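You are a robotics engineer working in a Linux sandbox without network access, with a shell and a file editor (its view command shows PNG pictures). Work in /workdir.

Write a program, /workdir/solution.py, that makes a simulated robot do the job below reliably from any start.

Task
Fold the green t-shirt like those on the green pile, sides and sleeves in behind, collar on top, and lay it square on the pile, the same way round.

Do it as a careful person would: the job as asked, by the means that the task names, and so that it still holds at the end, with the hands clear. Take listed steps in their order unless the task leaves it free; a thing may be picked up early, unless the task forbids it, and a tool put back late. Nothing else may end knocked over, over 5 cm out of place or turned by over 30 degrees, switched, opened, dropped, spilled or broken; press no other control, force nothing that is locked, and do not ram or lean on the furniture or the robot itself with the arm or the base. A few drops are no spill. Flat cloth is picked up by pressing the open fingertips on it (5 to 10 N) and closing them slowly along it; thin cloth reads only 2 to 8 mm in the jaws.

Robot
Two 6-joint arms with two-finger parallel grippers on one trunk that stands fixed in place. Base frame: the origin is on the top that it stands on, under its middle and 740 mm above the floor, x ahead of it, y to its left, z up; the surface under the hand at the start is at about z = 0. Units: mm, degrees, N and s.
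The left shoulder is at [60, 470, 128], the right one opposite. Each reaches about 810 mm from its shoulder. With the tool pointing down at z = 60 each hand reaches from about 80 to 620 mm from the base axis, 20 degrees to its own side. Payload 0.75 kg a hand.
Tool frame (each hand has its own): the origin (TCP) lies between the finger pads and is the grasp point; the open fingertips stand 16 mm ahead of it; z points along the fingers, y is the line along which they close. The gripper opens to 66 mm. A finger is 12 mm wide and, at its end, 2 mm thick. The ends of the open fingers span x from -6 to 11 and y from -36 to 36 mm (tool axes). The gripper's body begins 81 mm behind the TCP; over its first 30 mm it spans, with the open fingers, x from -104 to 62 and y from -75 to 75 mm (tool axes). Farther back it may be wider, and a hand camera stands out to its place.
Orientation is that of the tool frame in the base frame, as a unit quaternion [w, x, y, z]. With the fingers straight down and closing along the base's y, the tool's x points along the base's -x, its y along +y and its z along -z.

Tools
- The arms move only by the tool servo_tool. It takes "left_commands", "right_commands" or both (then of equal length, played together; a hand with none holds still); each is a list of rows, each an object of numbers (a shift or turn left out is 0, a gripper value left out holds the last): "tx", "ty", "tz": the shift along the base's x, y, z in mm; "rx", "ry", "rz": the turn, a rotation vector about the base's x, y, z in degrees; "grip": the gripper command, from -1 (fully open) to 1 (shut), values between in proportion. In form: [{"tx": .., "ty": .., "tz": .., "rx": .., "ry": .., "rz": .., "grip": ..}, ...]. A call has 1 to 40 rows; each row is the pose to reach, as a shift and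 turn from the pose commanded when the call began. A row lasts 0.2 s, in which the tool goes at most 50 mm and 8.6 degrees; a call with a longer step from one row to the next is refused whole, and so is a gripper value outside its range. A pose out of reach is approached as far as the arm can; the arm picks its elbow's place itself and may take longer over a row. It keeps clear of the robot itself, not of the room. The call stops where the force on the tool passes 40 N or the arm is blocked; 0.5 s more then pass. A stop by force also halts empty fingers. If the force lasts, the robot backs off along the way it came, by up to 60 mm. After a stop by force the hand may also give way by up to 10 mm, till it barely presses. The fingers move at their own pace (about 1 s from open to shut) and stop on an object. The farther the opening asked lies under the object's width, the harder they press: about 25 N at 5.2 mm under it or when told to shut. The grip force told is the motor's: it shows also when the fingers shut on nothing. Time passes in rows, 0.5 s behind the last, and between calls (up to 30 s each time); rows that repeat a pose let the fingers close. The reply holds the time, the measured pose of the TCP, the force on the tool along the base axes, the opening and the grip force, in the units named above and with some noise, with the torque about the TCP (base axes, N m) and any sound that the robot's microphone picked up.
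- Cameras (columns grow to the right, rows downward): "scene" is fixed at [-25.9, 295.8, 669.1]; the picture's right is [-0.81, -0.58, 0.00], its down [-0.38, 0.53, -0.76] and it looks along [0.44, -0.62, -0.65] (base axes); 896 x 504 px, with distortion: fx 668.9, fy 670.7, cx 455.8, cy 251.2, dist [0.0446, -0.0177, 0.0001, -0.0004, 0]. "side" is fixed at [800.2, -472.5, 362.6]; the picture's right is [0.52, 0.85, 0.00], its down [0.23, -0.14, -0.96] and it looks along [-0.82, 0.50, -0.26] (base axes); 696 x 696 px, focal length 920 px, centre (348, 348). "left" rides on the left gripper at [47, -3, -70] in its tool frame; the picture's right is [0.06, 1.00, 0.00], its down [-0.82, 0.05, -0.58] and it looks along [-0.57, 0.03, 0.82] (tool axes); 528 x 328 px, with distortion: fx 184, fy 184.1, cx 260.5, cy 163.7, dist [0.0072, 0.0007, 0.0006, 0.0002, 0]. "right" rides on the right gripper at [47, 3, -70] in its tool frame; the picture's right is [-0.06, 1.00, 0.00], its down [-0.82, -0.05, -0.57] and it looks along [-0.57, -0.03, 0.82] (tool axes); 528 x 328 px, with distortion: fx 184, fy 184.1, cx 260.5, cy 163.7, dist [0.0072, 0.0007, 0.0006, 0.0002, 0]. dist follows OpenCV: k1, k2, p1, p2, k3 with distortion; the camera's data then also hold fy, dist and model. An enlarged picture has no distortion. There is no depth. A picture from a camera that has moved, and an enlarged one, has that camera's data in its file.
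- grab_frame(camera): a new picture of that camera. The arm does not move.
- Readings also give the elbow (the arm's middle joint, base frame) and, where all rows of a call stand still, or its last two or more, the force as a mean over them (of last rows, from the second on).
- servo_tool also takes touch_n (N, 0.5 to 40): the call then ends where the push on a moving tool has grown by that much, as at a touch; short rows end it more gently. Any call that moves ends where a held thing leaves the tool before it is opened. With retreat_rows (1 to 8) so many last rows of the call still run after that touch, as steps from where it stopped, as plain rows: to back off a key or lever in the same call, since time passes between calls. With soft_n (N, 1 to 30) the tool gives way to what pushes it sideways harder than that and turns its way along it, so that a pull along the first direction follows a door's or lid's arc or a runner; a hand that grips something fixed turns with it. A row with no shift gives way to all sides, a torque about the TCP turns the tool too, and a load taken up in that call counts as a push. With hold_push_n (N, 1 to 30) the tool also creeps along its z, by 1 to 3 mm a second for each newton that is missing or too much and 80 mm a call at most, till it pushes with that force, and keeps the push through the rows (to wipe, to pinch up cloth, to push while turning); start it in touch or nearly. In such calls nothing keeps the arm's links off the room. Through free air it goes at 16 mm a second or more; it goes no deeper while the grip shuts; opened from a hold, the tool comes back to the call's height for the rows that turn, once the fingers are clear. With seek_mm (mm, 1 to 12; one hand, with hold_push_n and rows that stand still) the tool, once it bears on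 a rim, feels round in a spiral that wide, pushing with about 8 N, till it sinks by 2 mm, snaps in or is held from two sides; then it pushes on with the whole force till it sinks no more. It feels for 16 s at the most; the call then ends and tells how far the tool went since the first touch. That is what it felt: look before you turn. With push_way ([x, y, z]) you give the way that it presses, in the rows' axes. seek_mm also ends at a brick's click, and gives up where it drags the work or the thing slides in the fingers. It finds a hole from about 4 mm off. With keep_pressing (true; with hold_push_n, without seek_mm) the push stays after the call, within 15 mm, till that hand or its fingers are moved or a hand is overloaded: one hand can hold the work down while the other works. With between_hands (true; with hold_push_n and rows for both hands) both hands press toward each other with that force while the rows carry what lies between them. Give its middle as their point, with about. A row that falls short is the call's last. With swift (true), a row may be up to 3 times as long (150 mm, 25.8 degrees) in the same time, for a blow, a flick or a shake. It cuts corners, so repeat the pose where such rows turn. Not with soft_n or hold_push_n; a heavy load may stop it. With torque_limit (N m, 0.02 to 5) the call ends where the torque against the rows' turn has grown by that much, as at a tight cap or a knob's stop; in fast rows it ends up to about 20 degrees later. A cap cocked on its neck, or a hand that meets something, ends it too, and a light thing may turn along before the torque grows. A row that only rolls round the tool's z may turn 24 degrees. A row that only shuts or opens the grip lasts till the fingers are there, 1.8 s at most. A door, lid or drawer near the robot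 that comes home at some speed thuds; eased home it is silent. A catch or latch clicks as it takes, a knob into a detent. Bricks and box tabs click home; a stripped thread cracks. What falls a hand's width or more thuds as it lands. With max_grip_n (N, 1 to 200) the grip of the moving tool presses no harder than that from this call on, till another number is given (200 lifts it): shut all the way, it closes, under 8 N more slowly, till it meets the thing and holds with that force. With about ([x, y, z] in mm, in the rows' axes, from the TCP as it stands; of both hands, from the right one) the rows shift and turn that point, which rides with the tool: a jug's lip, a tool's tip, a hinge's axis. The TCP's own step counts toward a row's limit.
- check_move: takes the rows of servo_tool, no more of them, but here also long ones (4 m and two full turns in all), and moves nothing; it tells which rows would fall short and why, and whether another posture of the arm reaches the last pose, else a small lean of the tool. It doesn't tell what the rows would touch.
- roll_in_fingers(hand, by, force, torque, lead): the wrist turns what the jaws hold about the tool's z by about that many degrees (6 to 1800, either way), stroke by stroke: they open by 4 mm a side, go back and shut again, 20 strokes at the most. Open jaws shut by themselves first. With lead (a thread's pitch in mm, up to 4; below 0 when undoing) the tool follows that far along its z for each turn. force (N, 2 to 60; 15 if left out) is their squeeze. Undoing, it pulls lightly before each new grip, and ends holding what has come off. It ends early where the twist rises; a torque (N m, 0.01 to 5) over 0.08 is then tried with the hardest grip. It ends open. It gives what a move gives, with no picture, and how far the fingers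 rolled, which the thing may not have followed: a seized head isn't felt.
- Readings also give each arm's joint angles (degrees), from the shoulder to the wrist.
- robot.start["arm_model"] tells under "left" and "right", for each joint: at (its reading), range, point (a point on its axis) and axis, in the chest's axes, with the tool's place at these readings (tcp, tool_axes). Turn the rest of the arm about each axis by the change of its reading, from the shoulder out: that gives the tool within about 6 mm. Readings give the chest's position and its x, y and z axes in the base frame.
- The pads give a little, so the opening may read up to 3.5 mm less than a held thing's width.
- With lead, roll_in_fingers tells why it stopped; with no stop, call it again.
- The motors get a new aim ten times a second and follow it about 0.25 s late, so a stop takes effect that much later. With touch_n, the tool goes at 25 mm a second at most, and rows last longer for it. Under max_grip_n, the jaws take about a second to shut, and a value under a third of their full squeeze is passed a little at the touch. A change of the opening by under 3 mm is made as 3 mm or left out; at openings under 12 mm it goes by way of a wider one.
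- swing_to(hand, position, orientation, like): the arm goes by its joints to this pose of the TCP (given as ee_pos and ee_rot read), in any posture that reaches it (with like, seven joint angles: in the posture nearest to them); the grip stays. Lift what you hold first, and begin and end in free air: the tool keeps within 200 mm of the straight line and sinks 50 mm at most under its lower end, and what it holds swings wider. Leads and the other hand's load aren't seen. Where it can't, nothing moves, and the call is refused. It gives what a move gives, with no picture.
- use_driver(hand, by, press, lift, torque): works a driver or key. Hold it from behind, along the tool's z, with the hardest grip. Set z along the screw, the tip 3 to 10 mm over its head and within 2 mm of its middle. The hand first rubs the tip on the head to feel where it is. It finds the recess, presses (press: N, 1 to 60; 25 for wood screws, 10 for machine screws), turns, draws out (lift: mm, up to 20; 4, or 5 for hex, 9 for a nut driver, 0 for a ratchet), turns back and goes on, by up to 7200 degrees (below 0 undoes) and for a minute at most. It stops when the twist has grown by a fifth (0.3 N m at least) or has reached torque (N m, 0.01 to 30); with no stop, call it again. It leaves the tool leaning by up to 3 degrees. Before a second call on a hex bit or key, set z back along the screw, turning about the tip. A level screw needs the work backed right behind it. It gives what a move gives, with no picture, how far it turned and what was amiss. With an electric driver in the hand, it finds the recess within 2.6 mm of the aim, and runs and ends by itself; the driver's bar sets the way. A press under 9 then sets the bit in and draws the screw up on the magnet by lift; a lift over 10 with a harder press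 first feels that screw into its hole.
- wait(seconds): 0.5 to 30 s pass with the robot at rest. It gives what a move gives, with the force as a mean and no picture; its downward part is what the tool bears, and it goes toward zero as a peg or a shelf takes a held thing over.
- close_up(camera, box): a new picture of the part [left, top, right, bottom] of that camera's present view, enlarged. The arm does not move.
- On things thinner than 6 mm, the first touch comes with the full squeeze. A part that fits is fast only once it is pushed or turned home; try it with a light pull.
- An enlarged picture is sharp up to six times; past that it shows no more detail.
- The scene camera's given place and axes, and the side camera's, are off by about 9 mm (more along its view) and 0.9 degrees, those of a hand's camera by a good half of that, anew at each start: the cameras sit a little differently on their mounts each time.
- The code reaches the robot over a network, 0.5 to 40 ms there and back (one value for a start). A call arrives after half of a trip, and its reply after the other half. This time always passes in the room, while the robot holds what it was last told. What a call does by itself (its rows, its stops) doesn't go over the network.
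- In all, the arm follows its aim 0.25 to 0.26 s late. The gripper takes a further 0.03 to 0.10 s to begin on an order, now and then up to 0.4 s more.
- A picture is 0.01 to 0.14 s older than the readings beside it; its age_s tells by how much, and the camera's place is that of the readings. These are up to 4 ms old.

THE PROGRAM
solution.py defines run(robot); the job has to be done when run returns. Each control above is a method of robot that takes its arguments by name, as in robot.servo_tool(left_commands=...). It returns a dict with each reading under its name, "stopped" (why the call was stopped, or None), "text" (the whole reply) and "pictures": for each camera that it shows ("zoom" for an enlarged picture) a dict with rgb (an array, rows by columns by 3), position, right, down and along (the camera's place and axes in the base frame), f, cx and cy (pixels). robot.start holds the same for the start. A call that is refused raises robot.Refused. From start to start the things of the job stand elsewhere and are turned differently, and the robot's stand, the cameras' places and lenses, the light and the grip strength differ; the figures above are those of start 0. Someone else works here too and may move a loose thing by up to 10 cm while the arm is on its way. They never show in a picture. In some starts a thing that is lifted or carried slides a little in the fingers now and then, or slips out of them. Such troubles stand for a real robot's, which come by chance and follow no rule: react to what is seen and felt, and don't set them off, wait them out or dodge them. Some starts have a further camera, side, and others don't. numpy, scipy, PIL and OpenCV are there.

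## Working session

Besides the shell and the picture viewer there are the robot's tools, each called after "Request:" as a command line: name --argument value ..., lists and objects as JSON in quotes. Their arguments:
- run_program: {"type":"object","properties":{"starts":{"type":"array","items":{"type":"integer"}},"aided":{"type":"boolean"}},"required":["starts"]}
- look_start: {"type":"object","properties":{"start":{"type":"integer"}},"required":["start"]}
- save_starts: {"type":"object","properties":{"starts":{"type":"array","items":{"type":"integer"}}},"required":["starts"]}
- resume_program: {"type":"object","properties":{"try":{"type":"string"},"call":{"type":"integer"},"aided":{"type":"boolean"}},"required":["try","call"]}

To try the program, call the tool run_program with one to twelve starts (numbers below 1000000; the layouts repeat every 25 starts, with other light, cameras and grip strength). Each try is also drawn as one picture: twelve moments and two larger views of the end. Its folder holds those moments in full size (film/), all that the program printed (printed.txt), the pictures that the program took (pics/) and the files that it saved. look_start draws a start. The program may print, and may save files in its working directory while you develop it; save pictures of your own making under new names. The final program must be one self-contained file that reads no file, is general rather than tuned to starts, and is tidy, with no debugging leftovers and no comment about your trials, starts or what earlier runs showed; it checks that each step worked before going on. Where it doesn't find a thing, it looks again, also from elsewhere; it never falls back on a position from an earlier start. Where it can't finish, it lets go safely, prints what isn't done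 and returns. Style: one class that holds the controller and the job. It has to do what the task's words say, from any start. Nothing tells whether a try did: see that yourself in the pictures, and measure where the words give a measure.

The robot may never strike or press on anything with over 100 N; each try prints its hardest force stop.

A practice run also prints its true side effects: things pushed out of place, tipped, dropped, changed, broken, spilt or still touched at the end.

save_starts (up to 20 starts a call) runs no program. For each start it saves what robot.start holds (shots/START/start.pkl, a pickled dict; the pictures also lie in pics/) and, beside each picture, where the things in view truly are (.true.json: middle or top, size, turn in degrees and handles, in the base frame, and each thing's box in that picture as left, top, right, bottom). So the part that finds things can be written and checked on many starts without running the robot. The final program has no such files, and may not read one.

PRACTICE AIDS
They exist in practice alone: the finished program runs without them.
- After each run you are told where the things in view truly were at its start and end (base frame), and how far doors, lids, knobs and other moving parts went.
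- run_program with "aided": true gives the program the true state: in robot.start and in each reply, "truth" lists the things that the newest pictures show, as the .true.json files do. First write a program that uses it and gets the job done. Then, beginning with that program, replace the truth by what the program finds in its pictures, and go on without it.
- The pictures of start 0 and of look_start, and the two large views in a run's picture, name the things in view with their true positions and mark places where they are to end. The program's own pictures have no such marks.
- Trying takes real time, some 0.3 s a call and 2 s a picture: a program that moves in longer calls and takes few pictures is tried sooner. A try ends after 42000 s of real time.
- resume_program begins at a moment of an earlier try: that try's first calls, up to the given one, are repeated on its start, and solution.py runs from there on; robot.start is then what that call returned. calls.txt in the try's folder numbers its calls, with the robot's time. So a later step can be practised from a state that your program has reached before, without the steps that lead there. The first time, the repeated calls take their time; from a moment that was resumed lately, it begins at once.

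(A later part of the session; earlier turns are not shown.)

View /workdir/view/m.jpg

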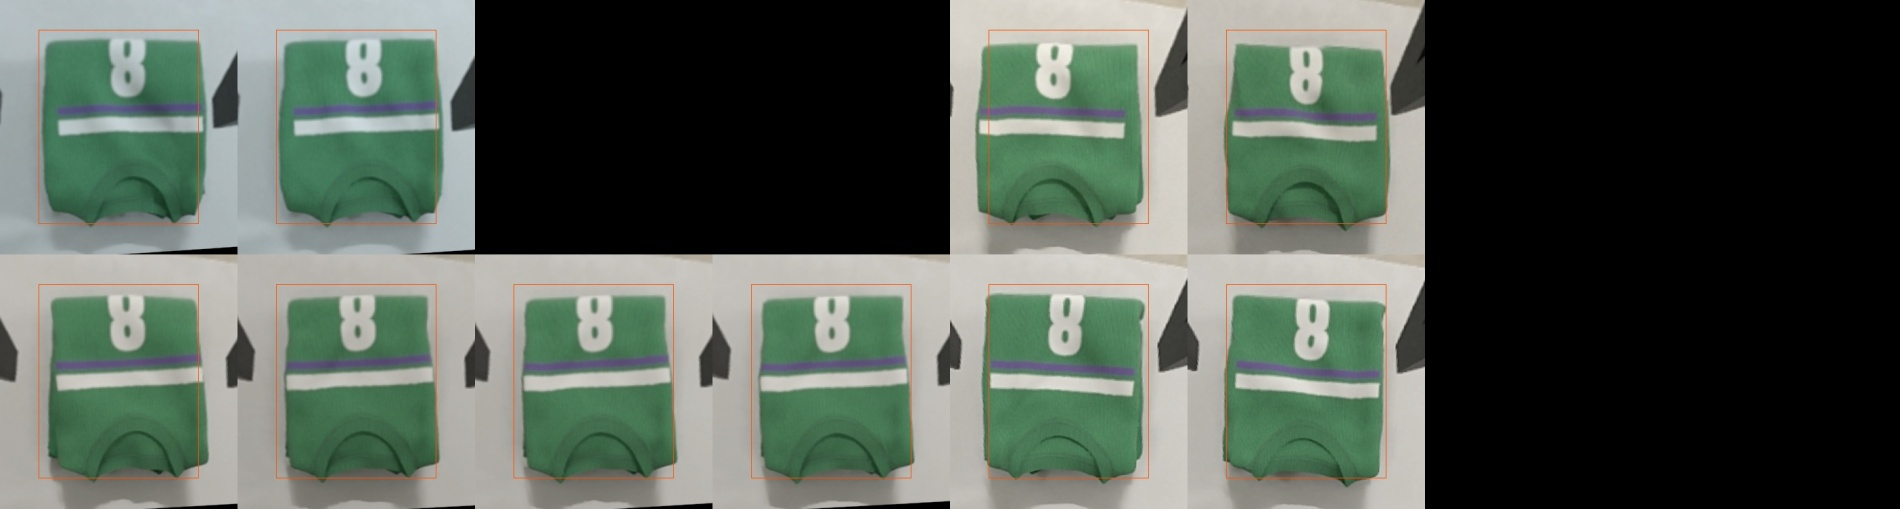

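```bash
cd /workdir && ls && cat tools/final.sh && wc -l src/*.py && cat src/job.py
```

```text
__pycache__
exp
pics
runs
shots
solution.py
src
start0
tools
view
cd /workdir; cat src/core.py src/job.py > /tmp/s.py; printf '\n\ndef run(robot):\n    ShirtFolder(robot).work()\n' >> /tmp/s.py; cp /tmp/s.py solution.py
for p in "247 269 -5" "296 381 -17" "400 289 6" "317 309 25"; do python3 tools/dry2.py $p | tail -2; done
awk 'length>120{print FILENAME": "FNR": "length}' solution.py; wc -l solution.py
   394 src/core.py
   353 src/core_015.py
   354 src/core_016.py
   375 src/core_018.py
   382 src/core_020.py
   382 src/core_022.py
   392 src/core_023.py
   392 src/core_045.py
   392 src/core_074.py
   393 src/core_084.py
   192 src/dev.py
   892 src/final_023.py
   914 src/final_037.py
   914 src/final_045.py
   933 src/final_070.py
   933 src/final_074.py
   934 src/final_084.py
   546 src/job.py
   342 src/job_015.py
   365 src/job_016.py
   461 src/job_018.py
   463 src/job_020.py
   481 src/job_022.py
   496 src/job_023.py
   518 src/job_045.py
   537 src/job_074.py
   537 src/job_084.py
    76 src/wrap.py
    55 src/wrap_016.py
 14398 total

    def survey_shirt(self):
        """Find the open shirt. Its outline, seen from eight poses, also shows the errors of both arms."""
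        tour = {"right": [[-155, 0, 284, 0, 0, 0], [15, -150, 145, 90, 0, 0],
                          [195, 0, 185, 175, 5, 9], [15, -30, 185, -70, 0, 10]],
                "left": [[-155, 100, 284, 0, 0, 0], [15, 150, 145, -90, 0, 0],
                         [135, 100, 135, -170, 10, -17], [15, 70, 185, 80, 0, -20]]}
        self.park(*HANDS)
        for _ in range(3):
            shirt, views = self.spot_shirt(), []
            middle = np.r_[shirt[:2], 0, 0, 0, 0]
            for hand, places in tour.items():
                for place in places:
                    views.append(self.look_from(hand, middle + place))
                    views[-1]["border"] = self.border(views[-1])
                    shirt = self.adjust(views, shirt, (60, 40, 25, 12))
                self.park(hand)
            self.shirt = self.adjust(views, shirt, (8, 5, 5))
            if min(view["matched"] for view in views) >= 60:
                return
            self.errors = {hand: np.zeros(12) for hand in HANDS}
        raise RuntimeError("the views of the open shirt do not agree")

    def spot_shirt(self):
        """Search the table for the open shirt; gives its rough place."""
        for hand, y in (("right", -100), ("right", -250), ("left", 100)):
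            shirt = self.match_shirt(self.look_from(hand, [130, y, 284, 0, 0, 0]))
            if shirt is None:
                self.park(hand)
            elif abs(shirt[2]) > 35:
                raise RuntimeError("the shirt's neck does not point toward the robot")
            else:
                return shirt
        raise RuntimeError("no open green t-shirt was seen")

    def overlook(self, hand):
        """Look over the whole shirt and, while enough of its outline shows, take up any shift of it."""
        view = self.look_from(hand, np.r_[self.on_shirt(-155, 50 + 50 * SIDE[hand]), 284, self.shirt[2], 0, 0])
        view["border"] = self.border(view)
        shirt = self.adjust([view], self.shirt, (20, 10, 6), fit_arms=False)
        if view["matched"] < 70:
            rough = self.match_shirt(view)
            if rough is not None:
                shirt = self.adjust([view], np.r_[rough[:3], self.shirt[3:]], (40, 20, 10, 6), fit_arms=False)
        if view["matched"] >= 70:
            self.shirt = shirt
        return view

    def on_shirt(self, along, across):
        return self.shirt[:2] + np.array([along, across]) @ self.axes(self.shirt[2])

    def open_area(self, view, grid, heading, height):
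        """The grid points that the open shirt covers in a view, with a rim round them."""
        eye = self.camera_pose(view)[:3, 3]
        seen = eye[:2] + (self.outline(self.shirt) - eye[:2]) * (eye[2] - height) / (eye[2] - CLOTH_Z)
        corners = np.int32((seen - grid[0, 0]) @ self.axes(heading).T / STEP)[:, ::-1].copy()
        area = cv2.fillPoly(np.zeros(grid.shape[:2], np.uint8), [corners], 1)
        return cv2.polylines(area, [corners], True, 1, thickness=11) > 0

    def cloth_beyond(self, view, side, line):
        """The shirt's points (along, outward) that lie clearly outside a side's fold line."""
        grid = self.grid(self.shirt[:2], self.shirt[2], 260, 300, STEP)
        cloth = (self.plan_view(view, grid, 6)[1] > 0) & self.open_area(view, grid, self.shirt[2], 6)
        cloth = cv2.morphologyEx(np.uint8(cloth), cv2.MORPH_OPEN, np.ones((7, 7))) > 0
        points = (grid[cloth] - self.shirt[:2]) @ self.axes(self.shirt[2]).T * [1, side]
        return points[points[:, 1] > line + 25]

    # ------------------------------------------------------------------ folded things

    def patches(self, view, middle, heading, height):
        """The table points of each green patch round a place, but for the shirt while the pile is sought."""
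        grid = self.grid(np.asarray(middle, float), heading, 330, 330, STEP)
        green = cv2.morphologyEx(np.uint8(self.plan_view(view, grid, height)[1] > 0), cv2.MORPH_OPEN, np.ones((2, 2)))
        if self.pile is None:
            green[self.open_area(view, grid, heading, height)] = 0
        count, labels = cv2.connectedComponents(cv2.morphologyEx(green, cv2.MORPH_CLOSE, np.ones((25, 3))))
        patches = [grid[(labels == label) & (green > 0)] for label in range(1, count)]
        return [points for points in patches if len(points) * STEP ** 2 > 12000]

    def measure(self, view, middle, heading, height):
        """The box round the folded thing nearest to a place, with the thing's points in the box's axes, or None."""
        patches = self.patches(view, middle, heading, height)
        points = min(patches, key=lambda patch: np.linalg.norm(patch.mean(axis=0) - middle), default=None)
        if points is None or np.linalg.norm(points.mean(axis=0) - middle) > 160:
            return None

        def area(angle):
            return np.prod(np.ptp(np.percentile(points[::3] @ self.axes(angle).T, [1.5, 98.5], axis=0), axis=0))

        heading = min(heading + np.arange(-44, 45, 4.0), key=area)
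        heading = min(heading + np.arange(-3, 3.1, 0.5), key=area)
        box = SimpleNamespace(heading=heading, height=height, view=view, points=points @ self.axes(heading).T)
        near, far = np.sort(box.points[:, 0])[[2, -3]] + [-2, 2]
        right, left = self.extent(box, ACROSS, near + 20, far - 20)
        centre = np.array([near + far, right + left]) / 2
        box.middle, box.length, box.width = centre @ self.axes(heading), far - near, left - right
        box.points -= centre
        return box

    @staticmethod
    def extent(box, axis, start, end):
        """Where the thing in a box begins and ends along one axis, over a stretch of the other."""
        stations = np.arange(start, end + 1, 4)
        cuts = [box.points[abs(box.points[:, 1 - axis] - station) < 2, axis] for station in stations]
        ends = [(cut.min() - 0.5, cut.max() + 0.5) for cut in cuts if len(cut)]
        return np.median(ends, axis=0) if ends else np.zeros(2)

    def sides_of(self, box, start, end):
        """A thing's right and left side over a stretch, each as the hand on that side sees it from close above."""
        sides = dict(zip(("right", "left"), self.extent(box, ACROSS, start, end)))
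        spots = {hand: self.on_box(box, (start + end) / 2, across) for hand, across in sides.items()}
        self.go({hand: [np.r_[spot, z, box.heading, 0, 0] for z in (110, 58)] for hand, spot in spots.items()},
                grips=dict.fromkeys(HANDS, OPENING))
        self.state = self.robot.wait(seconds=0.5)
        for hand, spot in spots.items():
            grid = self.grid(spot, box.heading, (end - start) / 2, 30, 1.0)
            cloth = self.plan_view(self.look(hand), grid, box.height)[1] > 0
            beyond = 30.5 - np.median(cloth[:, ::-SIDE[hand]].argmax(axis=1))
            if abs(beyond) < 25:
                sides[hand] += SIDE[hand] * beyond
        return np.array(list(sides.values()))

    def collar_lead(self, box):
        """Above 0 where the collar is at a box's far end: the neck line is hollow between its tips, a fold is not."""
        stations = np.arange(-64, 65, 4)
        ends = np.array([self.extent(box, ALONG, station, station) for station in stations]) * [-1, 1]
        tips = (ends[stations > 30].max(axis=0) + ends[stations < -30].max(axis=0)) / 2
        hollows = np.clip(tips - ends[abs(stations) <= 40], 0, None)
        near, far = np.ma.masked_greater(hollows, 25).mean(axis=0).filled(0)
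        return far - near

    def collar_on(self, pile, view):
        """Find the collar in a view of the stack, by the seams and print round it as the bare pile showed them.

        Gives how far it lies left of the pile's middle, and the area of deep shadow that it casts where it stands up.
        """
        def shade(view, middle, heading, half_length, half_width, height):
            grid = self.grid(middle, heading, half_length, half_width, STEP)
            return grid, self.plan_view(view, grid, height)[0][..., 1].astype(np.float32)

        def lines(picture):
            sharp, soft = (cv2.GaussianBlur(np.log(picture + 5), (0, 0), blur) for blur in (1, 4))
            return np.clip(sharp - soft, -0.04, 0.04)

        centre, height, matches = self.on_box(pile, 72 - pile.length / 2, 0), self.top + 18, []
        pattern = lines(shade(pile.view, centre, pile.heading, 50, 82, self.top - 2)[1])
        for heading in pile.heading + np.arange(-20, 21, 2):
            grid, picture = shade(view, centre, heading, 90, 138, height)
            scores = cv2.matchTemplate(lines(picture), pattern + pattern[:, ::-1], cv2.TM_CCOEFF_NORMED)
            best = np.unravel_index(scores.argmax(), scores.shape) + np.array(pattern.shape) // 2
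            matches.append((scores.max(), heading, grid[tuple(best)]))
        _, heading, centre = max(matches, key=lambda match: match[0])
        neck = centre - 40 * self.way(heading)
        inside, chest = (shade(view, middle, heading, 18, 44, height)[1] for middle in (neck, centre))
        return (neck - pile.middle) @ self.way(pile.heading + 90), np.sum(inside < 0.4 * np.median(chest)) * STEP ** 2

    def on_box(self, box, along, across):
        return box.middle + np.array([along, across]) @ self.axes(box.heading)

    def inspect(self, hand, middle, heading, height, what):
        """Measure a folded thing from above, following it if it is not where it was thought."""
        for shift in (0, 0, 0, SIDE[hand] * 100, 0, -SIDE[hand] * 100, 0):
            spot = middle + shift * self.way(heading + 90)
            place = np.r_[spot - 48 * self.way(heading), 235 + height, heading, -10 * self.way(heading)]
            box = self.measure(self.look_from(hand, place), spot, heading, height)
            if box is not None:
                if not shift and np.linalg.norm(box.middle - middle) < 25 and abs(box.heading - heading) < 12:
                    return box
                middle, heading = box.middle, box.heading
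        raise RuntimeError(f"the {what} was not found")

    def top_of(self, box):
        """A thing's height, from the level at which a second view of its print agrees best with the first."""
        place = np.r_[self.on_box(box, 45, -80), 235 + box.height, box.heading, -10 * self.way(box.heading)]
        views = box.view, self.look_from("left", place)
        grid = self.grid(box.middle, box.heading, 0.42 * box.length, 0.42 * box.width, STEP)

        def likeness(height):
            (first, seen), (second, also_seen) = (self.plan_view(view, grid, height) for view in views)
            both = cv2.erode(np.uint8((seen != 0) & (also_seen != 0)), np.ones((5, 5))) > 0
            return np.corrcoef(first[both].sum(axis=1), second[both].sum(axis=1))[0, 1] if both.sum() > 500 else -1

        return max(np.arange(10.0, 130.0, 2.0), key=likeness) + 5

    def find_pile(self):
        """Find the green patch that is not the open shirt, and measure it and its height."""
        for place in ([200, 300, 260, 0, 0, 0], [230, 150, 260, 0, 0, 0], [300, 400, 260, 0, 0, 0]):
            patches = self.patches(self.look_from("left", place), [330, 250], 0, 30)
            if patches:
                pile = self.inspect("left", max(patches, key=len).mean(axis=0), 0.0, 30, "pile")
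                self.top = self.top_of(pile)
                self.pile = self.measure(pile.view, pile.middle, pile.heading, self.top - 10) or pile
                if self.collar_lead(self.pile) > 4:
                    raise RuntimeError("the pile's collars point away from the robot")
                return
        raise RuntimeError("no green pile was seen")

    # ------------------------------------------------------------------ grips

    def pinch(self, spots, opening):
        """Pinch an edge. A spot is (the inner finger's point, the heading over the edge, yaw, lean)."""
        def place(hand, width, above=0):
            point, outward, yaw, lean = spots[hand]
            return np.r_[point + self.way(outward) * max(width, 6) / 2, 6 + above, yaw, lean]

        return self.shut(place, spots, opening, 5)

    def clamp(self, spots):
        """Take all layers of an edge: the inner finger pins them while the outer one sweeps along the table."""
        def place(hand, width, above=0):
            point, outward, yaw = spots[hand]
            half = max(width, 6) / 2
            tilt = np.arcsin(min(3 / half, 0.42))
            return np.r_[point + self.way(outward) * half * np.cos(tilt), above + 10 - half * np.sin(tilt),
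                         yaw, -self.way(outward) * np.degrees(tilt)]

        return self.shut(place, spots, 62, 10)

    def shut(self, place, hands, opening, count):
        """Come down on the cloth and close along it."""
        widths = [opening] * 3 + list(np.linspace(opening, 0, count + 1)[1:]) + [0, 0]
        self.go({hand: [place(hand, opening, 80), place(hand, opening, 26)] for hand in hands},
                grips=dict.fromkeys(hands, opening))
        done = (self.move({hand: [place(hand, opening)] for hand in hands}, speed=15)
                and self.play({hand: [place(hand, width) for width in widths] for hand in hands},
                              dict.fromkeys(hands, widths), hold_push_n=7, push_way=[0, 0, -1]))
        for hand in hands:
            self.aim[hand][2, 3] = self.reading(hand)[2, 3] - 8 * done
            self.taken[hand] = self.aimed(hand) * [1, 1, 0, 1, 1, 1] + [0, 0, 6, 0, 0, 0]
        return done

    def holds(self, least):
        """Whether each hand that has shut has at least this much cloth in its jaws."""
        return all(least <= self.state[hand + "_width"] < 14 for hand in self.taken)

    def carry(self, steps, speed):
        """Take the held cloth through steps of one place a hand."""
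        return self.go({hand: [step[hand] for step in steps] for hand in self.taken}, speed=speed, free=False)
< truncated lines 283-339 >
...self.motor_pose(hand, place)[:3, 3] - last
            place[:3] -= step * max(0, 1 - 147 / max(np.linalg.norm(step), 1))
            last = self.motor_pose(hand, place)[:3, 3]
            rows.append(place)
        self.play({hand: rows}, swift=True)
        self.let_go(np.r_[-12 * side * self.way(heading + 90), 30])

    def fold_sides(self):
        for hand in HANDS:
            self.fold_side(hand)
            if hand == "left":
                self.park(hand)

    def fold_half(self):
        """Carry the hem in both hands up to the shoulders."""
        for least in (1.5, 1.2, 0.7):
            strip = self.measure(self.overlook("right"), self.shirt[:2], self.shirt[2], 7)
            if strip is None or strip.length < 1.7 * self.pile.length or strip.width > self.pile.width + 60:
                raise RuntimeError("the shirt does not lie in a straight strip")
            if self.carry_hem(strip, least):
                self.let_go(np.r_[-22 * self.way(strip.heading), 16])
                self.go({"left": [[220, 120, 150, -60, 0, 0], PARK["left"]], "right": [[200, -200, 150, 60, 0, 0]]})
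                return self.check_packet(self.on_box(strip, -strip.length / 4, 0), strip.heading)
            self.put_back()
            self.park("left")
        raise RuntimeError("the hem could not be held")

    def carry_hem(self, strip, least):
        """Pinch both corners of the hem and bring them over the shoulders; tells whether they stayed in the jaws."""
        heading, neck = strip.heading, -strip.length / 2
        hem = self.extent(strip, ALONG, -16, 16)[1]
        stretches = (neck + 40, neck + 115), (hem - 70, hem - 15)
        self.narrowest = min(np.ptp(self.extent(strip, ACROSS, *stretch)) for stretch in stretches)
        shoulders, corners = (self.sides_of(strip, *stretch) for stretch in stretches)
        spread, lean = np.ptp(corners) / 2 - 24, {"left": -33, "right": 26}
        self.go({hand: [np.r_[self.on_box(strip, hem - 50, side * 170), 110, heading - 90 * side, 0, -25 * side]]
                 for hand, side in SIDE.items()})
        if not self.pinch({hand: (self.on_box(strip, hem - 14, corners.mean() + side * spread), heading,
                                  heading - 90 * side, lean[hand] * self.way(heading + 90))
                           for hand, side in SIDE.items()}, 38):
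            return False
        ends = {hand: np.r_[self.on_box(strip, neck + HEM_SHORT + 20, shoulders.mean() + side * spread), 18,
                            heading - 90 * side, np.array([-12, -25 * side]) @ self.axes(heading)]
                for hand, side in SIDE.items()}
        steps = [dict(zip(HANDS, places))
                 for places in zip(*(self.arc(self.taken[hand], ends[hand], 0.55, 8) for hand in HANDS))]
        return self.carry(steps[:1], 44) and self.holds(least) and self.carry(steps[1:], 44) and self.holds(0.5)

    def check_packet(self, middle, heading):
        """Measure the folded shirt, which has to be about as large as those on the pile."""
        self.packet = self.inspect("right", middle, heading, 12, "folded shirt")
        if self.packet.width > self.packet.length + 10:
            heading = self.packet.heading - np.copysign(90, self.packet.heading)
            self.packet = self.inspect("right", self.packet.middle, heading, 12, "folded shirt")
        if abs(self.packet.length - self.pile.length) > 55 or abs(self.packet.width - self.pile.width) > 55:
            raise RuntimeError("the folded shirt is not of the pile's size")

    def turn_round(self):
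        """Lead the folded shirt by its open end, under the fingertips, till its fold faces the robot."""
        facing, radius = self.packet.heading, 165
        for _ in range(4):
            lead = radius + 50 - self.packet.length / 2
            first, last = self.packet.middle + lead * self.way(facing), WORK_SPOT - lead * self.way(0)
            places = [np.r_[first + (last - first) * share - radius * self.way(heading), 12, heading, 0, 0]
                      for share, heading in zip(np.linspace(0, 1, 13), np.linspace(facing, 182, 13))]
            self.go({"right": [places[0] + np.r_[above * UP, 0, 0, 0] for above in (68, 23)]}, grips={"right": OPENING})
            self.go({"right": places[:1]}, speed=15)
            self.drag("right", [places[1:]], 3, 44)
            self.rise(["right"], 100)
            self.check_packet(WORK_SPOT, 0.0)
            facing = self.packet.heading + 180 * (self.collar_lead(self.packet) > -2)
            if abs(facing - 180) < 12 and np.linalg.norm(self.packet.middle - WORK_SPOT) < 45:
                return
        raise RuntimeError("the folded shirt did not turn round")

    # ------------------------------------------------------------------ the pile

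    def shift_pile(self, pile, y, heading):
        """Slide the pile to this y and heading; gives its new box."""
        for _ in range(3):
            most = 0.25 * abs(y - pile.middle[1])
            turned = pile.heading + np.clip(heading - pile.heading, -most, most)
            pile = self.inspect("left", self.push_pile(pile, y, turned), turned, pile.height, "pile")
            if abs(pile.middle[1] - y) < 15:
                return pile
        raise RuntimeError("the pile does not slide as pushed")

    def push_pile(self, pile, y, heading):
        """Push the pile by a long side with the open left fingers, along an arc; gives the arc's end."""
        headings = np.linspace(pile.heading, heading, 21)
        steps = [self.way(angle + 90) for angle in (headings[1:] + headings[:-1]) / 2]
        track = np.cumsum([np.zeros(2), *steps], axis=0)
        track = pile.middle + track * (y - pile.middle[1]) / track[-1, 1]
        side = np.sign(pile.middle[1] - y)

        def place(index, gap, height=9):
            outward = side * self.way(headings[index] + 90)
            point = track[index] + outward * (self.pile.width / 2 + gap)
            return np.r_[point, height, headings[index] - 90, -15 * outward]

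        stretches = [[place(index, 11 - 2 * side) for index in stretch]
                     for stretch in ([0], range(2, 7, 2), range(8, 15, 2), range(16, 21, 2))]
        self.go({"left": [place(0, 45, 150), place(0, 45, 70)]}, grips={"left": OPENING})
        self.go({"left": [place(0, 45)]}, speed=25)
        # Drawn toward the shoulder, the fingertips tend to climb the pile; pushed away, they would jam on the table.
        if side < 0:
            self.drag("left", stretches, 2, 22)
        else:
            for places in stretches:
                if not self.go({"left": places}, speed=22):
                    break
        here = self.where("left")
        back = -side * self.way(here[3])
        self.go({"left": [here + np.r_[out * back, up, 0, 0, 0] for out, up in ((30, 20), (42, 145))]})
        return track[-1]

    def lay_on(self, pile):
        """Take the folded shirt by both sides of its open end, let it hang, and lay it collar up on the pile."""
        for more, least in ((0, 5.4), (4, 5.0), (8, 3.0)):
            self.check_packet(self.packet.middle, self.packet.heading)
            if self.carry_packet(self.packet, pile, HOLD_BACK + more, BITE + more, least):
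                break
            self.put_back()
            self.park("left")
        else:
            raise RuntimeError("the folded shirt could not be held")
        path = (0, 0), (3, 4), (8, 8), (20, 12), (40, 16), (55, 34), (60, 70)
        self.taken, left = {}, self.way(pile.heading + 90)
        self.go({hand: [self.aimed(hand) + np.r_[side * out * left, up, 0, 0, 0] for out, up in path]
                 for hand, side in SIDE.items()}, grips=dict.fromkeys(HANDS, [12, 24, 36]), free=False)

    def carry_packet(self, packet, pile, back, depth, least):
        """Clamp the folded shirt, hang it over the pile's far end and lay it back; tells whether it stayed held."""
        station = packet.length / 2 - back
        overhang = np.ptp(self.extent(packet, ACROSS, station - 16, station + 4)) - self.narrowest
        sides = self.sides_of(packet, station - 16, station + 4)
        centre, spread = sides.mean(), np.ptp(sides) / 2 - np.clip(overhang, 0, 10) - depth
        if not (self.clamp({hand: (self.on_box(packet, station, centre + side * spread), packet.heading + 90 * side,
                                   packet.heading) for hand, side in SIDE.items()}) and self.holds(least)):
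            return False

        def both(box, along, across, height, roll, lean, low=False):
            return {hand: np.r_[self.on_box(box, along, across + side * (spread + TAUT[low])), height + low * SAG[hand],
                                box.heading - side * roll, -side * lean * self.way(box.heading + 90)]
                    for hand, side in SIDE.items()}

        hang, far, end = self.top + packet.length - back, packet.length / 2, 8 - station
        lift = [both(packet, station - 5, centre, 45, 20, 30)]
        cross = [both(packet, station - 25, centre, 110, 55, 56), both(packet, station - 60, centre, 190, 80, 70),
                 both(packet, station - 60, 60, hang + 32, 90, 72), both(pile, far + 10, 0, hang + 32, 90, 72)]
        lay = [both(pile, far + 5, -2, hang - 15, 90, 72), both(pile, far - 40, 0, hang - 30, 100, 66),
               both(pile, far - 100, 3, hang - 85, 115, 55),
               both(pile, end + 35, 4, self.top + RELEASE + 38, 138, 38, low=True),
               both(pile, end, 4, self.top + RELEASE, 162, 33, low=True)]
        if not (self.carry(lift, 35) and self.holds(least - 0.4)):
            return False
        if not self.carry(cross, 35) and self.holds(1.0):
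            self.carry(cross[-1:], 35)
        if not self.holds(1.0):
            return False
        if not self.carry(lay, 30):
            self.carry(lay[-1:], 30)
        return True

    def smooth(self, pile, along, out, stretch, offset=0.0):
        """Press on the top this far out to either side of an offset; draw the hands apart and over to the middle."""
        def both(centre, out, heights):
            return {hand: [np.r_[self.on_box(pile, along, centre + side * out), height,
                                 pile.heading - 90 * side, -35 * side * left]]
                    for (hand, side), height in zip(SIDE.items(), np.full(2, heights))}

        left, press = self.way(pile.heading + 90), dict(hold_push_n=4, push_way=[0, 0, -1])
        self.go(both(0, 100, self.top + 110), grips=dict.fromkeys(HANDS, 24))
        self.go(both(offset, out, self.top + STROKE + 36))
        for _ in range(2):      # a second move takes out the lag of the first
            self.go(both(offset, out, self.top + STROKE), speed=12)
        self.play({hand: [self.aimed(hand)] * 6 for hand in HANDS}, **press)
        for sag in (0.5, 0):
            lagging = {hand: self.where(hand) for hand in HANDS}
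            self.go(both(0, out + stretch, [lagging[hand][2] + sag * SAG[hand] for hand in HANDS]), speed=8, **press)
        # Aimed back by their lag, the hands rise without dragging the cloth along.
        self.go({hand: [lagging[hand] + np.r_[-3 * side * left, up + SAG[hand], 0, 0, 0] for up in (32, 75)]
                 for hand, side in SIDE.items()})

    def overhang(self, whole, pile, along):
        """How much farther the stack stands out to the left of the pile's middle than to its right, at a station."""
        middle = self.on_box(whole, along, self.extent(whole, ACROSS, along - 15, along + 15).mean())
        return 2 * (middle - pile.middle) @ self.way(pile.heading + 90)

    def square_up(self, pile):
        """Stroke the shirt till it lies flat and in the middle; gives the stack's box and whether it does."""
        self.smooth(pile, -64, 36, 28)
        for attempt in range(4):
            self.go({"right": [[300, -150, 200, 90, 0, 10]]})
            whole = self.inspect("left", pile.middle, pile.heading, self.top + 14, "pile")
            collar, shadow = self.collar_on(pile, whole.view)
            flat = shadow < 260
            near = np.clip(0.5 * collar + 0.4 * self.overhang(whole, pile, -65), -22, 22)
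            far = np.clip(0.75 * self.overhang(whole, pile, 70), -16, 16)
            if attempt == 3 or (attempt and flat and max(abs(near), abs(far)) < 8):
                return whole, flat and abs(collar) < 22
            if not attempt or abs(far) > 5:
                self.smooth(pile, 72, 52, 1, far)
            if not flat or abs(near) > 5:
                self.smooth(pile, -60, 50, 5 if flat else 14, near)

    def check_stack(self, whole, pile):
        """The stack has to look as the pile did: as much print on top, the collar at the same end, no larger."""
        green = [len(box.points) * STEP ** 2 / (box.length * box.width) for box in (whole, pile)]
        if abs(green[0] - green[1]) > 0.09 or self.collar_lead(whole) > 4:
            raise RuntimeError("the shirt does not lie collar up on the pile")
        if whole.length > pile.length + 25 or whole.width > pile.width + 35:
            raise RuntimeError("the shirt stands out over the pile's edges")

    def stack(self):
        """Slide the pile to where both hands reach over it, lay the shirt on it, and slide it back to its place."""
        self.park("right")
        home = self.inspect("left", self.pile.middle, self.pile.heading, self.top - 10, "pile")
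        whole = pile = self.shift_pile(home, *PILE_SPOT)
        try:
            self.lay_on(pile)
            whole, neat = self.square_up(pile)
            if abs(whole.heading - pile.heading) < 10:      # the top shirt's slant is not that of the pile under it
                whole.heading = pile.heading
        finally:
            if self.taken:
                self.put_back()
            self.park("right")
            whole = self.shift_pile(whole, home.middle[1], home.heading)
        self.check_stack(whole, pile)
        if not neat:
            raise RuntimeError("the collar does not lie flat in the middle")

    # ------------------------------------------------------------------ the job

    def work(self):
        """Do the steps in their order. Whatever stops one, the hands let go and the rest is told."""
        steps = [("finding the shirt", self.survey_shirt), ("finding the pile", self.find_pile),
                 ("folding in the sides", self.fold_sides), ("folding the shirt in half", self.fold_half),
                 ("turning it round", self.turn_round), ("laying it on the pile", self.stack)]
        for index, (_, step) in enumerate(steps):
            try:
                step()
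            except Exception as error:
                print(f"Stopped: {error}. Not done: {', '.join(name for name, _ in steps[index:])}.")
                if self.taken:
                    self.put_back()
                self.rise(HANDS, 60)
                break
        else:
            print("The shirt lies folded on the pile.")
        self.park(*HANDS)
```

```bash
cd /workdir && cat src/core.py
```

```text
"""Fold the green t-shirt like those on the green pile and lay it on the pile.

The shirt lies face down with its neck toward the robot. Its sides are swung in by the cuffs and its hem is carried up
to the shoulders. It is then turned round, taken in both hands and laid over onto the pile, collar up. All is measured
with the hand cameras. Units are mm and degrees in the base frame; a heading is an angle about z from the x axis.
"""
from types import SimpleNamespace

import cv2
import numpy as np
from scipy.ndimage import map_coordinates
from scipy.spatial.transform import Rotation

HANDS = ("left", "right")
SIDE = {"left": 1, "right": -1}
PARK = {"left": [300, 400, 280, -20, 0, 0], "right": [300, -420, 280, 20, 0, 0]}
UP = np.array([0.0, 0.0, 1.0])
ALONG, ACROSS = 0, 1
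TIP = 16.0            # fingertips ahead of the TCP
OPENING = 66.0
STEP = 2.0            # mesh of the grids on which pictures are measured
CLOTH_Z = 2.5         # height at which the border of flat cloth is seen
WRIST_BEND = 116.0    # the wrist bends no farther than this
ELBOW_ROOM = 65.0     # an elbow swings no farther out than this beyond its shoulder, clear of a wall

EASE = 2.0                                  # a side's fold lies this far outside the pile's width, for its bend
SLANT = {"left": 0.077, "right": 0.055}     # a cuff swings this much toward the neck, or the hem would lag and flare
CUFF_BITE = {"left": 16.0, "right": 20.0}   # it is pinched this far in from its edge
CUFF_DROP = 37.0                            # and let go this high, clear of the layers under it
HEM_SHORT = 28.0                            # the hem is laid this far short of the neck's tips
HOLD_BACK = 48.0                            # the folded shirt is held this far behind the neck's tips
BITE = 35.0                                 # and this far in from its sides
TAUT = 8.0, 15.0                            # each hand draws it outward this far to carry it and to lay it down
RELEASE = 22.0                              # it is let go this high over the pile
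STROKE = 20.0                               # and its top is felt for from this height
SAG = {"left": 0.0, "right": 8.0}           # the right arm is stretched out there and sinks as it moves
WORK_SPOT = np.array([258.0, -135.0])       # both hands can take the folded shirt here
PILE_SPOT = 145.0, 5.0                      # y and heading at which both hands reach over the pile

# Half the outline of a t-shirt, (along from its middle toward the hem, across), as a first guess for the fit:
# neck line, shoulder, the cuff's two ends, armpit, hem corner.
TEE = np.array([[-209, 0], [-212, 25], [-218, 42], [-226, 52], [-212, 70], [-187, 135], [-157, 195],
                [-115, 263], [-21, 204], [-38, 166], [226, 166]], float)
CUFF_TOP, CUFF_LOW, HEM = 7, 8, 10

# Expected size of an arm's errors: six joint zeros, then the turn and shift of its camera on the mount.
ARM_SPREAD = np.r_[np.radians([1.5, 1.5, 1.5, 2.5, 2.0, 2.5]), np.radians([0.5] * 3), 3.0, 3.0, 6.0]


class ShirtFolder:
    """The controller for both arms and the steps of the job. A step that cannot be done raises RuntimeError."""

    def __init__(self, robot):
        self.robot = robot
        self.state = robot.start
        self.links, self.mount, self.errors = {}, {}, {}    # each arm's model, its camera's mount, their errors
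        self.aim, self.yaw = {}, {}                         # the pose and yaw that each hand was last sent to
        self.taken = {}                                     # for each hand that holds cloth, where it took it
        self.shirt = self.packet = self.narrowest = None    # the open shirt, the folded one, its narrower half's width
        self.pile = self.top = None                         # the pile's box and its height
        for hand in HANDS:
            model = robot.start["arm_model"][hand]
            points = np.array(model["point"] + [model["tcp"]], float) + robot.start["chest position"]
            shoulder, elbow, wrist, tcp = points[[1, 3, 5, 7]]
            self.links[hand] = shoulder, *np.linalg.norm([elbow - shoulder, wrist - elbow, tcp - wrist], axis=1)
            self.aim[hand] = self.reading(hand)
            self.mount[hand] = np.linalg.inv(self.aim[hand]) @ self.given_pose(robot.start["pictures"][hand])
            self.errors[hand] = np.zeros(12)
            self.yaw[hand] = 0.0

    # ------------------------------------------------------------------ geometry

    @staticmethod
    def frame(rotation, position):
        pose = np.eye(4)
        pose[:3, :3], pose[:3, 3] = rotation, position
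        return pose

    @staticmethod
    def turn(vector):
        return cv2.Rodrigues(np.asarray(vector, float))[0]

    @staticmethod
    def way(degrees):
        return np.array([np.cos(np.radians(degrees)), np.sin(np.radians(degrees))])

    def axes(self, degrees):
        """The way of a heading and the way to its left, as rows."""
        return np.array([self.way(degrees), self.way(degrees + 90)])

    @staticmethod
    def heading(vector):
        return np.degrees(np.arctan2(vector[1], vector[0]))

    def pose_of(self, place):
        """The tool's pose at a place: (x, y, z of the fingertips, yaw, lean of the tips toward x, toward y)."""
        rotation = (self.turn(np.radians([place[5], -place[4], 0])) @ self.turn(UP * np.radians(place[3]))
                    @ np.diag([-1.0, 1.0, -1.0]))
        return self.frame(rotation, place[:3] - TIP * rotation[:, 2])

    def place_of(self, pose, near_yaw):
        fingers = pose[:3, 2]
        lean = fingers[:2] / max(np.hypot(*fingers[:2]), 1e-9) * np.degrees(np.arccos(np.clip(-fingers[2], -1, 1)))
        yaw = self.heading(self.turn(np.radians([-lean[1], lean[0], 0])) @ -pose[:3, 0])
        return np.r_[pose[:3, 3] + TIP * fingers, near_yaw + (yaw - near_yaw + 180) % 360 - 180, lean]

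    def joints(self, hand, pose):
        """The six joint axes, and a point on each, with the tool at this pose."""
        shoulder, upper, fore, tool = self.links[hand]
        wrist = pose[:3, 3] - tool * pose[:3, 2]
        span = np.linalg.norm(wrist - shoulder)
        out = (wrist - shoulder) / span
        pitch = np.array([-out[1], out[0], 0]) / np.hypot(*out[:2])
        along = (upper ** 2 - fore ** 2 + span ** 2) / (2 * span)
        elbow = shoulder + out * along + np.cross(out, pitch) * np.sqrt(max(upper ** 2 - along ** 2, 0))
        forearm = (wrist - elbow) / np.linalg.norm(wrist - elbow)
        bend = np.cross(forearm, pose[:3, 2])
        axes = UP, pitch, pitch, forearm, bend / np.linalg.norm(bend), pose[:3, 2]
        return axes, (shoulder, shoulder, elbow, wrist, wrist, wrist)

    def true_pose(self, hand, pose, errors=None, joints=None):
        """Where the tool is when the motors read this pose."""
        errors = self.errors[hand] if errors is None else errors
        change = np.eye(4)
        for axis, point, angle in zip(*(joints or self.joints(hand, pose)), errors):
            rotation = self.turn(axis * angle)
            change = change @ self.frame(rotation, point - rotation @ point)
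        return change @ pose

    def motor_pose(self, hand, place):
        """What the motors must read for the fingertips to be at this place."""
        wanted = pose = self.pose_of(place)
        for _ in range(3):
            pose = pose @ np.linalg.inv(self.true_pose(hand, pose)) @ wanted
        return pose

    def reading(self, hand):
        w, x, y, z = self.state[hand + "_ee_rot"]
        return self.frame(Rotation.from_quat([x, y, z, w]).as_matrix(), self.state[hand + "_ee_pos"])

    def where(self, hand):
        return self.place_of(self.true_pose(hand, self.reading(hand)), self.yaw[hand])

    def aimed(self, hand):
        return self.place_of(self.true_pose(hand, self.aim[hand]), self.yaw[hand])

    def reachable(self, hand, place, margin=7):
        """The place, with the fingers leaning as far as it takes to keep arm, wrist and elbow within their room."""
        place, (shoulder, upper, fore, _) = np.array(place, float), self.links[hand]
        outward = (place[:2] - shoulder[:2]) / np.linalg.norm(place[:2] - shoulder[:2])
        for _ in range(60):
            axes, points = self.joints(hand, self.motor_pose(hand, place))
            stretched = np.linalg.norm(points[3] - shoulder) > upper + fore - margin
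            if stretched or axes[3] @ axes[5] < np.cos(np.radians(WRIST_BEND)):
                place[4:] += outward
            elif SIDE[hand] * (points[2] - shoulder)[1] > ELBOW_ROOM:
                place[4:] -= outward
            else:
                break
        return place

    # ------------------------------------------------------------------ motion

    def rows_through(self, starts, legs, speed):
        """Places row by row for hands that go through their waypoints in step."""
        rows = {hand: [] for hand in legs}
        last = dict(starts)
        for index in range(max(map(len, legs.values()))):
            goals = {hand: np.asarray(way[min(index, len(way) - 1)], float) for hand, way in legs.items()}
            steps = [goals[hand] - last[hand] for hand in legs]
            count = max(1, *(int(np.ceil(max(np.linalg.norm(s[:3]) / speed, np.linalg.norm(s[3:]) / 7.8)))
                             for s in steps))
            for hand, step in zip(legs, steps):
                rows[hand] += [last[hand] + step * (k + 1) / count for k in range(count)]
            last = goals
        return rows

    def play(self, rows, grips=None, **options):
        """Send rows of places and tell whether all were reached. Grips are openings; the last one holds."""
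        for first in range(0, len(next(iter(rows.values()))), 40):
            commands = {}
            for hand, places in rows.items():
                base, commands[hand + "_commands"] = self.aim[hand], []
                for index, place in enumerate(places[first:first + 40], first):
                    pose = self.motor_pose(hand, place)
                    twist = Rotation.from_matrix(pose[:3, :3] @ base[:3, :3].T).as_rotvec(degrees=True)
                    row = dict(zip(("tx", "ty", "tz", "rx", "ry", "rz"),
                                   map(float, (*(pose[:3, 3] - base[:3, 3]), *twist))))
                    if grips and hand in grips:
                        opening = np.take(grips[hand], index, mode="clip")
                        row["grip"] = float(np.clip(1 - 2 * opening / OPENING, -1, 1))
                    commands[hand + "_commands"].append(row)
                self.aim[hand], self.yaw[hand] = pose, place[3]
            self.state = self.robot.servo_tool(**commands, **options)
            if self.state["stopped"] or "out of reach" in self.state["text"]:
                for hand in rows:
                    self.aim[hand] = self.reading(hand)
                return False
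        return True

    def move(self, legs, speed=44.0, grips=None, free=True, **options):
        """Go through waypoints. A free hand starts from where it is, which takes out what it lagged behind."""
        if free:
            self.aim.update({hand: self.reading(hand) for hand in legs})
        return self.play(self.rows_through({hand: self.aimed(hand) for hand in legs}, legs, speed), grips, **options)

    def go(self, legs, **options):
        """Move through waypoints that are first brought within each arm's reach."""
        legs = {hand: [self.reachable(hand, place) for place in way] for hand, way in legs.items()}
        return self.move(legs, **options)

    def drag(self, hand, stretches, force, speed):
        """Press the fingertips down and slide them through stretches of places, at whatever height they bear."""
        press = dict(hold_push_n=force, push_way=[0, 0, -1])
        self.play({hand: [self.aimed(hand)] * 5}, **press)
        for places in stretches:
            level = self.where(hand)[2]
            if not self.go({hand: [np.r_[place[:2], level, place[3:]] for place in places]}, speed=speed, **press):
                break

    def rise(self, hands, height):
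        self.go({hand: [self.where(hand) + np.r_[height * UP, 0, 0, 0]] for hand in hands})

    def park(self, *hands):
        self.go({hand: [PARK[hand]] for hand in hands}, grips=dict.fromkeys(hands, OPENING))

    # ------------------------------------------------------------------ pictures

    def given_pose(self, picture):
        left, _, right = np.linalg.svd(np.array([picture["right"], picture["down"], picture["along"]], float).T)
        return self.frame(left @ right, picture["position"])

    def look(self, hand):
        picture = self.robot.grab_frame(camera=hand)["pictures"][hand]
        return self.view_of(hand, picture)

    def look_from(self, hand, place):
        self.go({hand: [place]}, grips={hand: OPENING})
        self.state = self.robot.wait(seconds=0.5)
        return self.look(hand)

    def view_of(self, hand, picture):
        """A hand's picture with its lens and with the arm's posture in which it was taken."""
        tool = self.given_pose(picture) @ np.linalg.inv(self.mount[hand])
        matrix = [[picture["f"], 0, picture["cx"]], [0, picture.get("fy", picture["f"]), picture["cy"]], [0, 0, 1]]
        lens = np.array(matrix, float), np.array(picture.get("dist", np.zeros(5)), float)
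        return dict(picture, hand=hand, tool=tool, joints=self.joints(hand, tool), lens=lens)

    def camera_pose(self, view, errors=None):
        hand = view["hand"]
        errors = self.errors[hand] if errors is None else errors
        return (self.true_pose(hand, view["tool"], errors, view["joints"]) @ self.mount[hand]
                @ self.frame(self.turn(errors[6:9]), errors[9:]))

    @staticmethod
    def rays(view, pixels):
        flat = cv2.undistortPoints(np.asarray(pixels, float).reshape(-1, 1, 2), *view["lens"]).reshape(-1, 2)
        return np.c_[flat, np.ones(len(flat))]

    @staticmethod
    def on_level(camera, rays, height):
        ways = rays @ camera[:3, :3].T
        return camera[:2, 3] + ways[:, :2] * ((height - camera[2, 3]) / np.minimum(ways[:, 2], -0.02))[:, None]

    def pixels_of(self, view, points):
        camera = self.camera_pose(view)
        local = (points - camera[:3, 3]) @ camera[:3, :3]
        x, y = (local[..., k] / np.maximum(local[..., 2], 1.0) for k in (0, 1))
        matrix, (k1, k2, p1, p2, _) = view["lens"]
        square = np.minimum(x * x + y * y, 5.0)
        scale = 1 + k1 * square + k2 * square ** 2
        x, y = (x * scale + 2 * p1 * x * y + p2 * (square + 2 * x * x),
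                y * scale + 2 * p2 * x * y + p1 * (square + 2 * y * y))
        return np.float32(matrix[0, 0] * x + matrix[0, 2]), np.float32(matrix[1, 1] * y + matrix[1, 2])

    @staticmethod
    def is_green(rgb):
        smooth = cv2.GaussianBlur(rgb.astype(np.float32), (0, 0), 0.7)
        return (smooth[..., 1] - smooth[..., ::2].max(axis=2)) / (smooth[..., 1] + 12) > 0.16

    def border(self, view):
        """Rays to the border between green cloth and the light top, and to points a pixel farther along it."""
        green = self.is_green(view["rgb"]).astype(np.uint8)
        contours = [c[:, 0] for c in cv2.findContours(green, cv2.RETR_EXTERNAL, cv2.CHAIN_APPROX_NONE)[0]
                    if cv2.contourArea(c) > 200]
        if not contours:
            return np.zeros((0, 3)), np.zeros((0, 3))
        points = np.vstack(contours)[::3]
        points = points[(points > 4).all(axis=1) & (points < np.array(green.shape[::-1]) - 5).all(axis=1)]
        slope = np.dstack(np.gradient(cv2.GaussianBlur(green.astype(np.float32), (0, 0), 1.5))[::-1])
        outward = -slope[points[:, 1], points[:, 0]]
        outward /= np.linalg.norm(outward, axis=1, keepdims=True) + 1e-9
        offsets = np.arange(-3, 4.01, 0.5)
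        samples = points[:, None] + outward[:, None] * offsets[:, None]
        profile = map_coordinates(view["rgb"][..., ::2].sum(axis=2, dtype=float), samples.T[::-1], order=1).T
        dark, light = profile[:, :2].mean(axis=1), profile[:, -2:].mean(axis=1)
        share = np.clip((light[:, None] - profile) / (light - dark + 1e-6)[:, None], 0, 1)
        points = points + outward * (offsets[0] - 0.25 + 0.5 * share.sum(axis=1))[:, None]
        clear = (light > dark + 60) & (light > 140)
        if not clear.any():
            return np.zeros((0, 3)), np.zeros((0, 3))
        return self.rays(view, points[clear]), self.rays(view, (points + outward[:, ::-1] * [-1, 1])[clear])

    def plan_view(self, view, grid, height):
        """The picture redrawn on a grid of table points, and for each: 1 cloth, -1 bare, 0 hidden."""
        columns, rows = self.pixels_of(view, np.dstack([grid, np.full(grid.shape[:2], height)]))
        light = cv2.erode(cv2.blur(view["rgb"], (3, 3)).min(axis=2), np.ones((2, 2))) > 62
        kind = np.where(self.is_green(view["rgb"]), 1.0, -1.0 * light).astype(np.float32)
        return [cv2.remap(layer, columns, rows, cv2.INTER_LINEAR) for layer in (view["rgb"], kind)]

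    def grid(self, middle, heading, half_length, half_width, step):
        """Table points in rows along the heading and columns to its left."""
        along, across = np.meshgrid(np.arange(-half_length, half_length + 0.1, step),
                                    np.arange(-half_width, half_width + 0.1, step), indexing="ij")
        return middle + along[..., None] * self.way(heading) + across[..., None] * self.way(heading + 90)

    # ------------------------------------------------------------------ the open shirt and the arms' errors

    def outline(self, shirt):
        """A shirt is (x, y, heading from neck to hem, its half outline); this gives its corners, anticlockwise."""
        half = shirt[3:].reshape(-1, 2)
        whole = np.vstack([half[:0:-1], half * [1, -1]])
        return shirt[:2] + whole @ self.axes(shirt[2])

    def match_shirt(self, view):
        """The rough place of the open shirt in one picture, or None."""
        step, reach = 6.0, 372.0
        grid = self.grid(np.array([300.0, 0.0]), 0, 600, 840, step)
        kind = self.plan_view(view, grid, CLOTH_Z)[1]
        best = 0.35, None
        for heading in range(-180, 180, 5):
            corners = np.int32((self.outline(np.r_[0, 0, heading, TEE.ravel()])[:, ::-1] + reach) / step + 0.5)
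            inside = cv2.fillPoly(np.zeros((int(2 * reach / step) + 1,) * 2, np.float32), [corners], 1.0)
            score = cv2.matchTemplate(kind, 2 * inside - cv2.dilate(inside, np.ones((9, 9))), cv2.TM_CCORR)
            row, column = np.unravel_index(score.argmax(), score.shape)
            if score.max() / inside.sum() > best[0]:
                best = score.max() / inside.sum(), np.r_[grid[row, column] + reach, heading, TEE.ravel()]
        return best[1]

    def nearest_sides(self, view, errors, corners):
        """For each border point: the nearest side of the outline that runs alike, its distance, a pixel's size."""
        camera = self.camera_pose(view, errors)
        points, ahead = (self.on_level(camera, rays, CLOTH_Z) for rays in view["border"])
        tangents = (points - ahead) / np.linalg.norm(ahead - points, axis=1, keepdims=True)
        sides = np.roll(corners, -1, axis=0) - corners
        lengths = np.linalg.norm(sides, axis=1)
        offsets = points[:, None] - corners
        share = np.clip((offsets * sides).sum(axis=2) / lengths ** 2, 0, 1)
        gaps = np.linalg.norm(offsets - share[..., None] * sides, axis=2)
        gaps[tangents @ (sides / lengths[:, None]).T < 0.75] = 1e3
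        pixel = np.linalg.norm(np.c_[points - camera[:2, 3], np.full(len(points), camera[2, 3])], axis=1) / view["f"]
        return gaps.argmin(axis=1), gaps.min(axis=1), pixel

    @staticmethod
    def misfit(corners, side, points):
        """How far each point lies inside its side of an outline."""
        run, off = (np.roll(corners, -1, axis=0) - corners)[side], points - corners[side]
        return (run[:, 0] * off[:, 1] - run[:, 1] * off[:, 0]) / np.linalg.norm(run, axis=1)

    def adjust(self, views, shirt, gates, fit_arms=True):
        """Fit the shirt's outline and both arms' errors to the borders in all views, within ever narrower gates."""
        guess = np.r_[shirt[:3], TEE.ravel(), np.zeros(24)]
        shape_spread = np.full(TEE.shape, 8.0)
        shape_spread[0, 1] = 0.01
        spread = np.r_[200, 200, 30, shape_spread.ravel(), ARM_SPREAD, ARM_SPREAD]
        values = np.r_[shirt, self.errors["left"], self.errors["right"]]
        own = {"left": slice(len(shirt), len(shirt) + 12), "right": slice(len(shirt) + 12, None)}
        free = np.arange(len(values) if fit_arms else 3)
        for gate in gates:
            normal, pull = np.diag(spread ** -2.0), (guess - values) / spread ** 2
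            nudges = np.diag(spread * 1e-4)
            outlines = [self.outline((values + nudge)[:len(shirt)]) for nudge in nudges[:len(shirt)]]
            corners = self.outline(values[:len(shirt)])
            for view in views:
                part = own[view["hand"]]
                side, gap, pixel = self.nearest_sides(view, values[part], corners)
                near = gap < gate
                view["matched"] = np.sum(gap < 3)
                side, pixel, rays = side[near], pixel[near], view["border"][0][near]
                points = self.on_level(self.camera_pose(view, values[part]), rays, CLOTH_Z)
                now = self.misfit(corners, side, points)
                slopes = np.zeros((len(now), len(values)))
                for k, other in enumerate(outlines):
                    slopes[:, k] = (self.misfit(other, side, points) - now) / nudges[k, k]
                for k in range(len(values))[part]:
                    moved = self.on_level(self.camera_pose(view, (values + nudges[k])[part]), rays, CLOTH_Z)
                    slopes[:, k] = (self.misfit(corners, side, moved) - now) / nudges[k, k]
                weight = 1 / (9 * (1 + (0.5 * pixel) ** 2 + (gate / 6) ** 2) * (1 + (3 * now / gate) ** 2))
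                normal += slopes.T * weight @ slopes
                pull -= slopes.T @ (weight * now)
            values[free] += np.linalg.solve(normal[np.ix_(free, free)], pull[free])
        for hand in HANDS:
            self.errors[hand] = values[own[hand]]
        return values[:len(shirt)]
```

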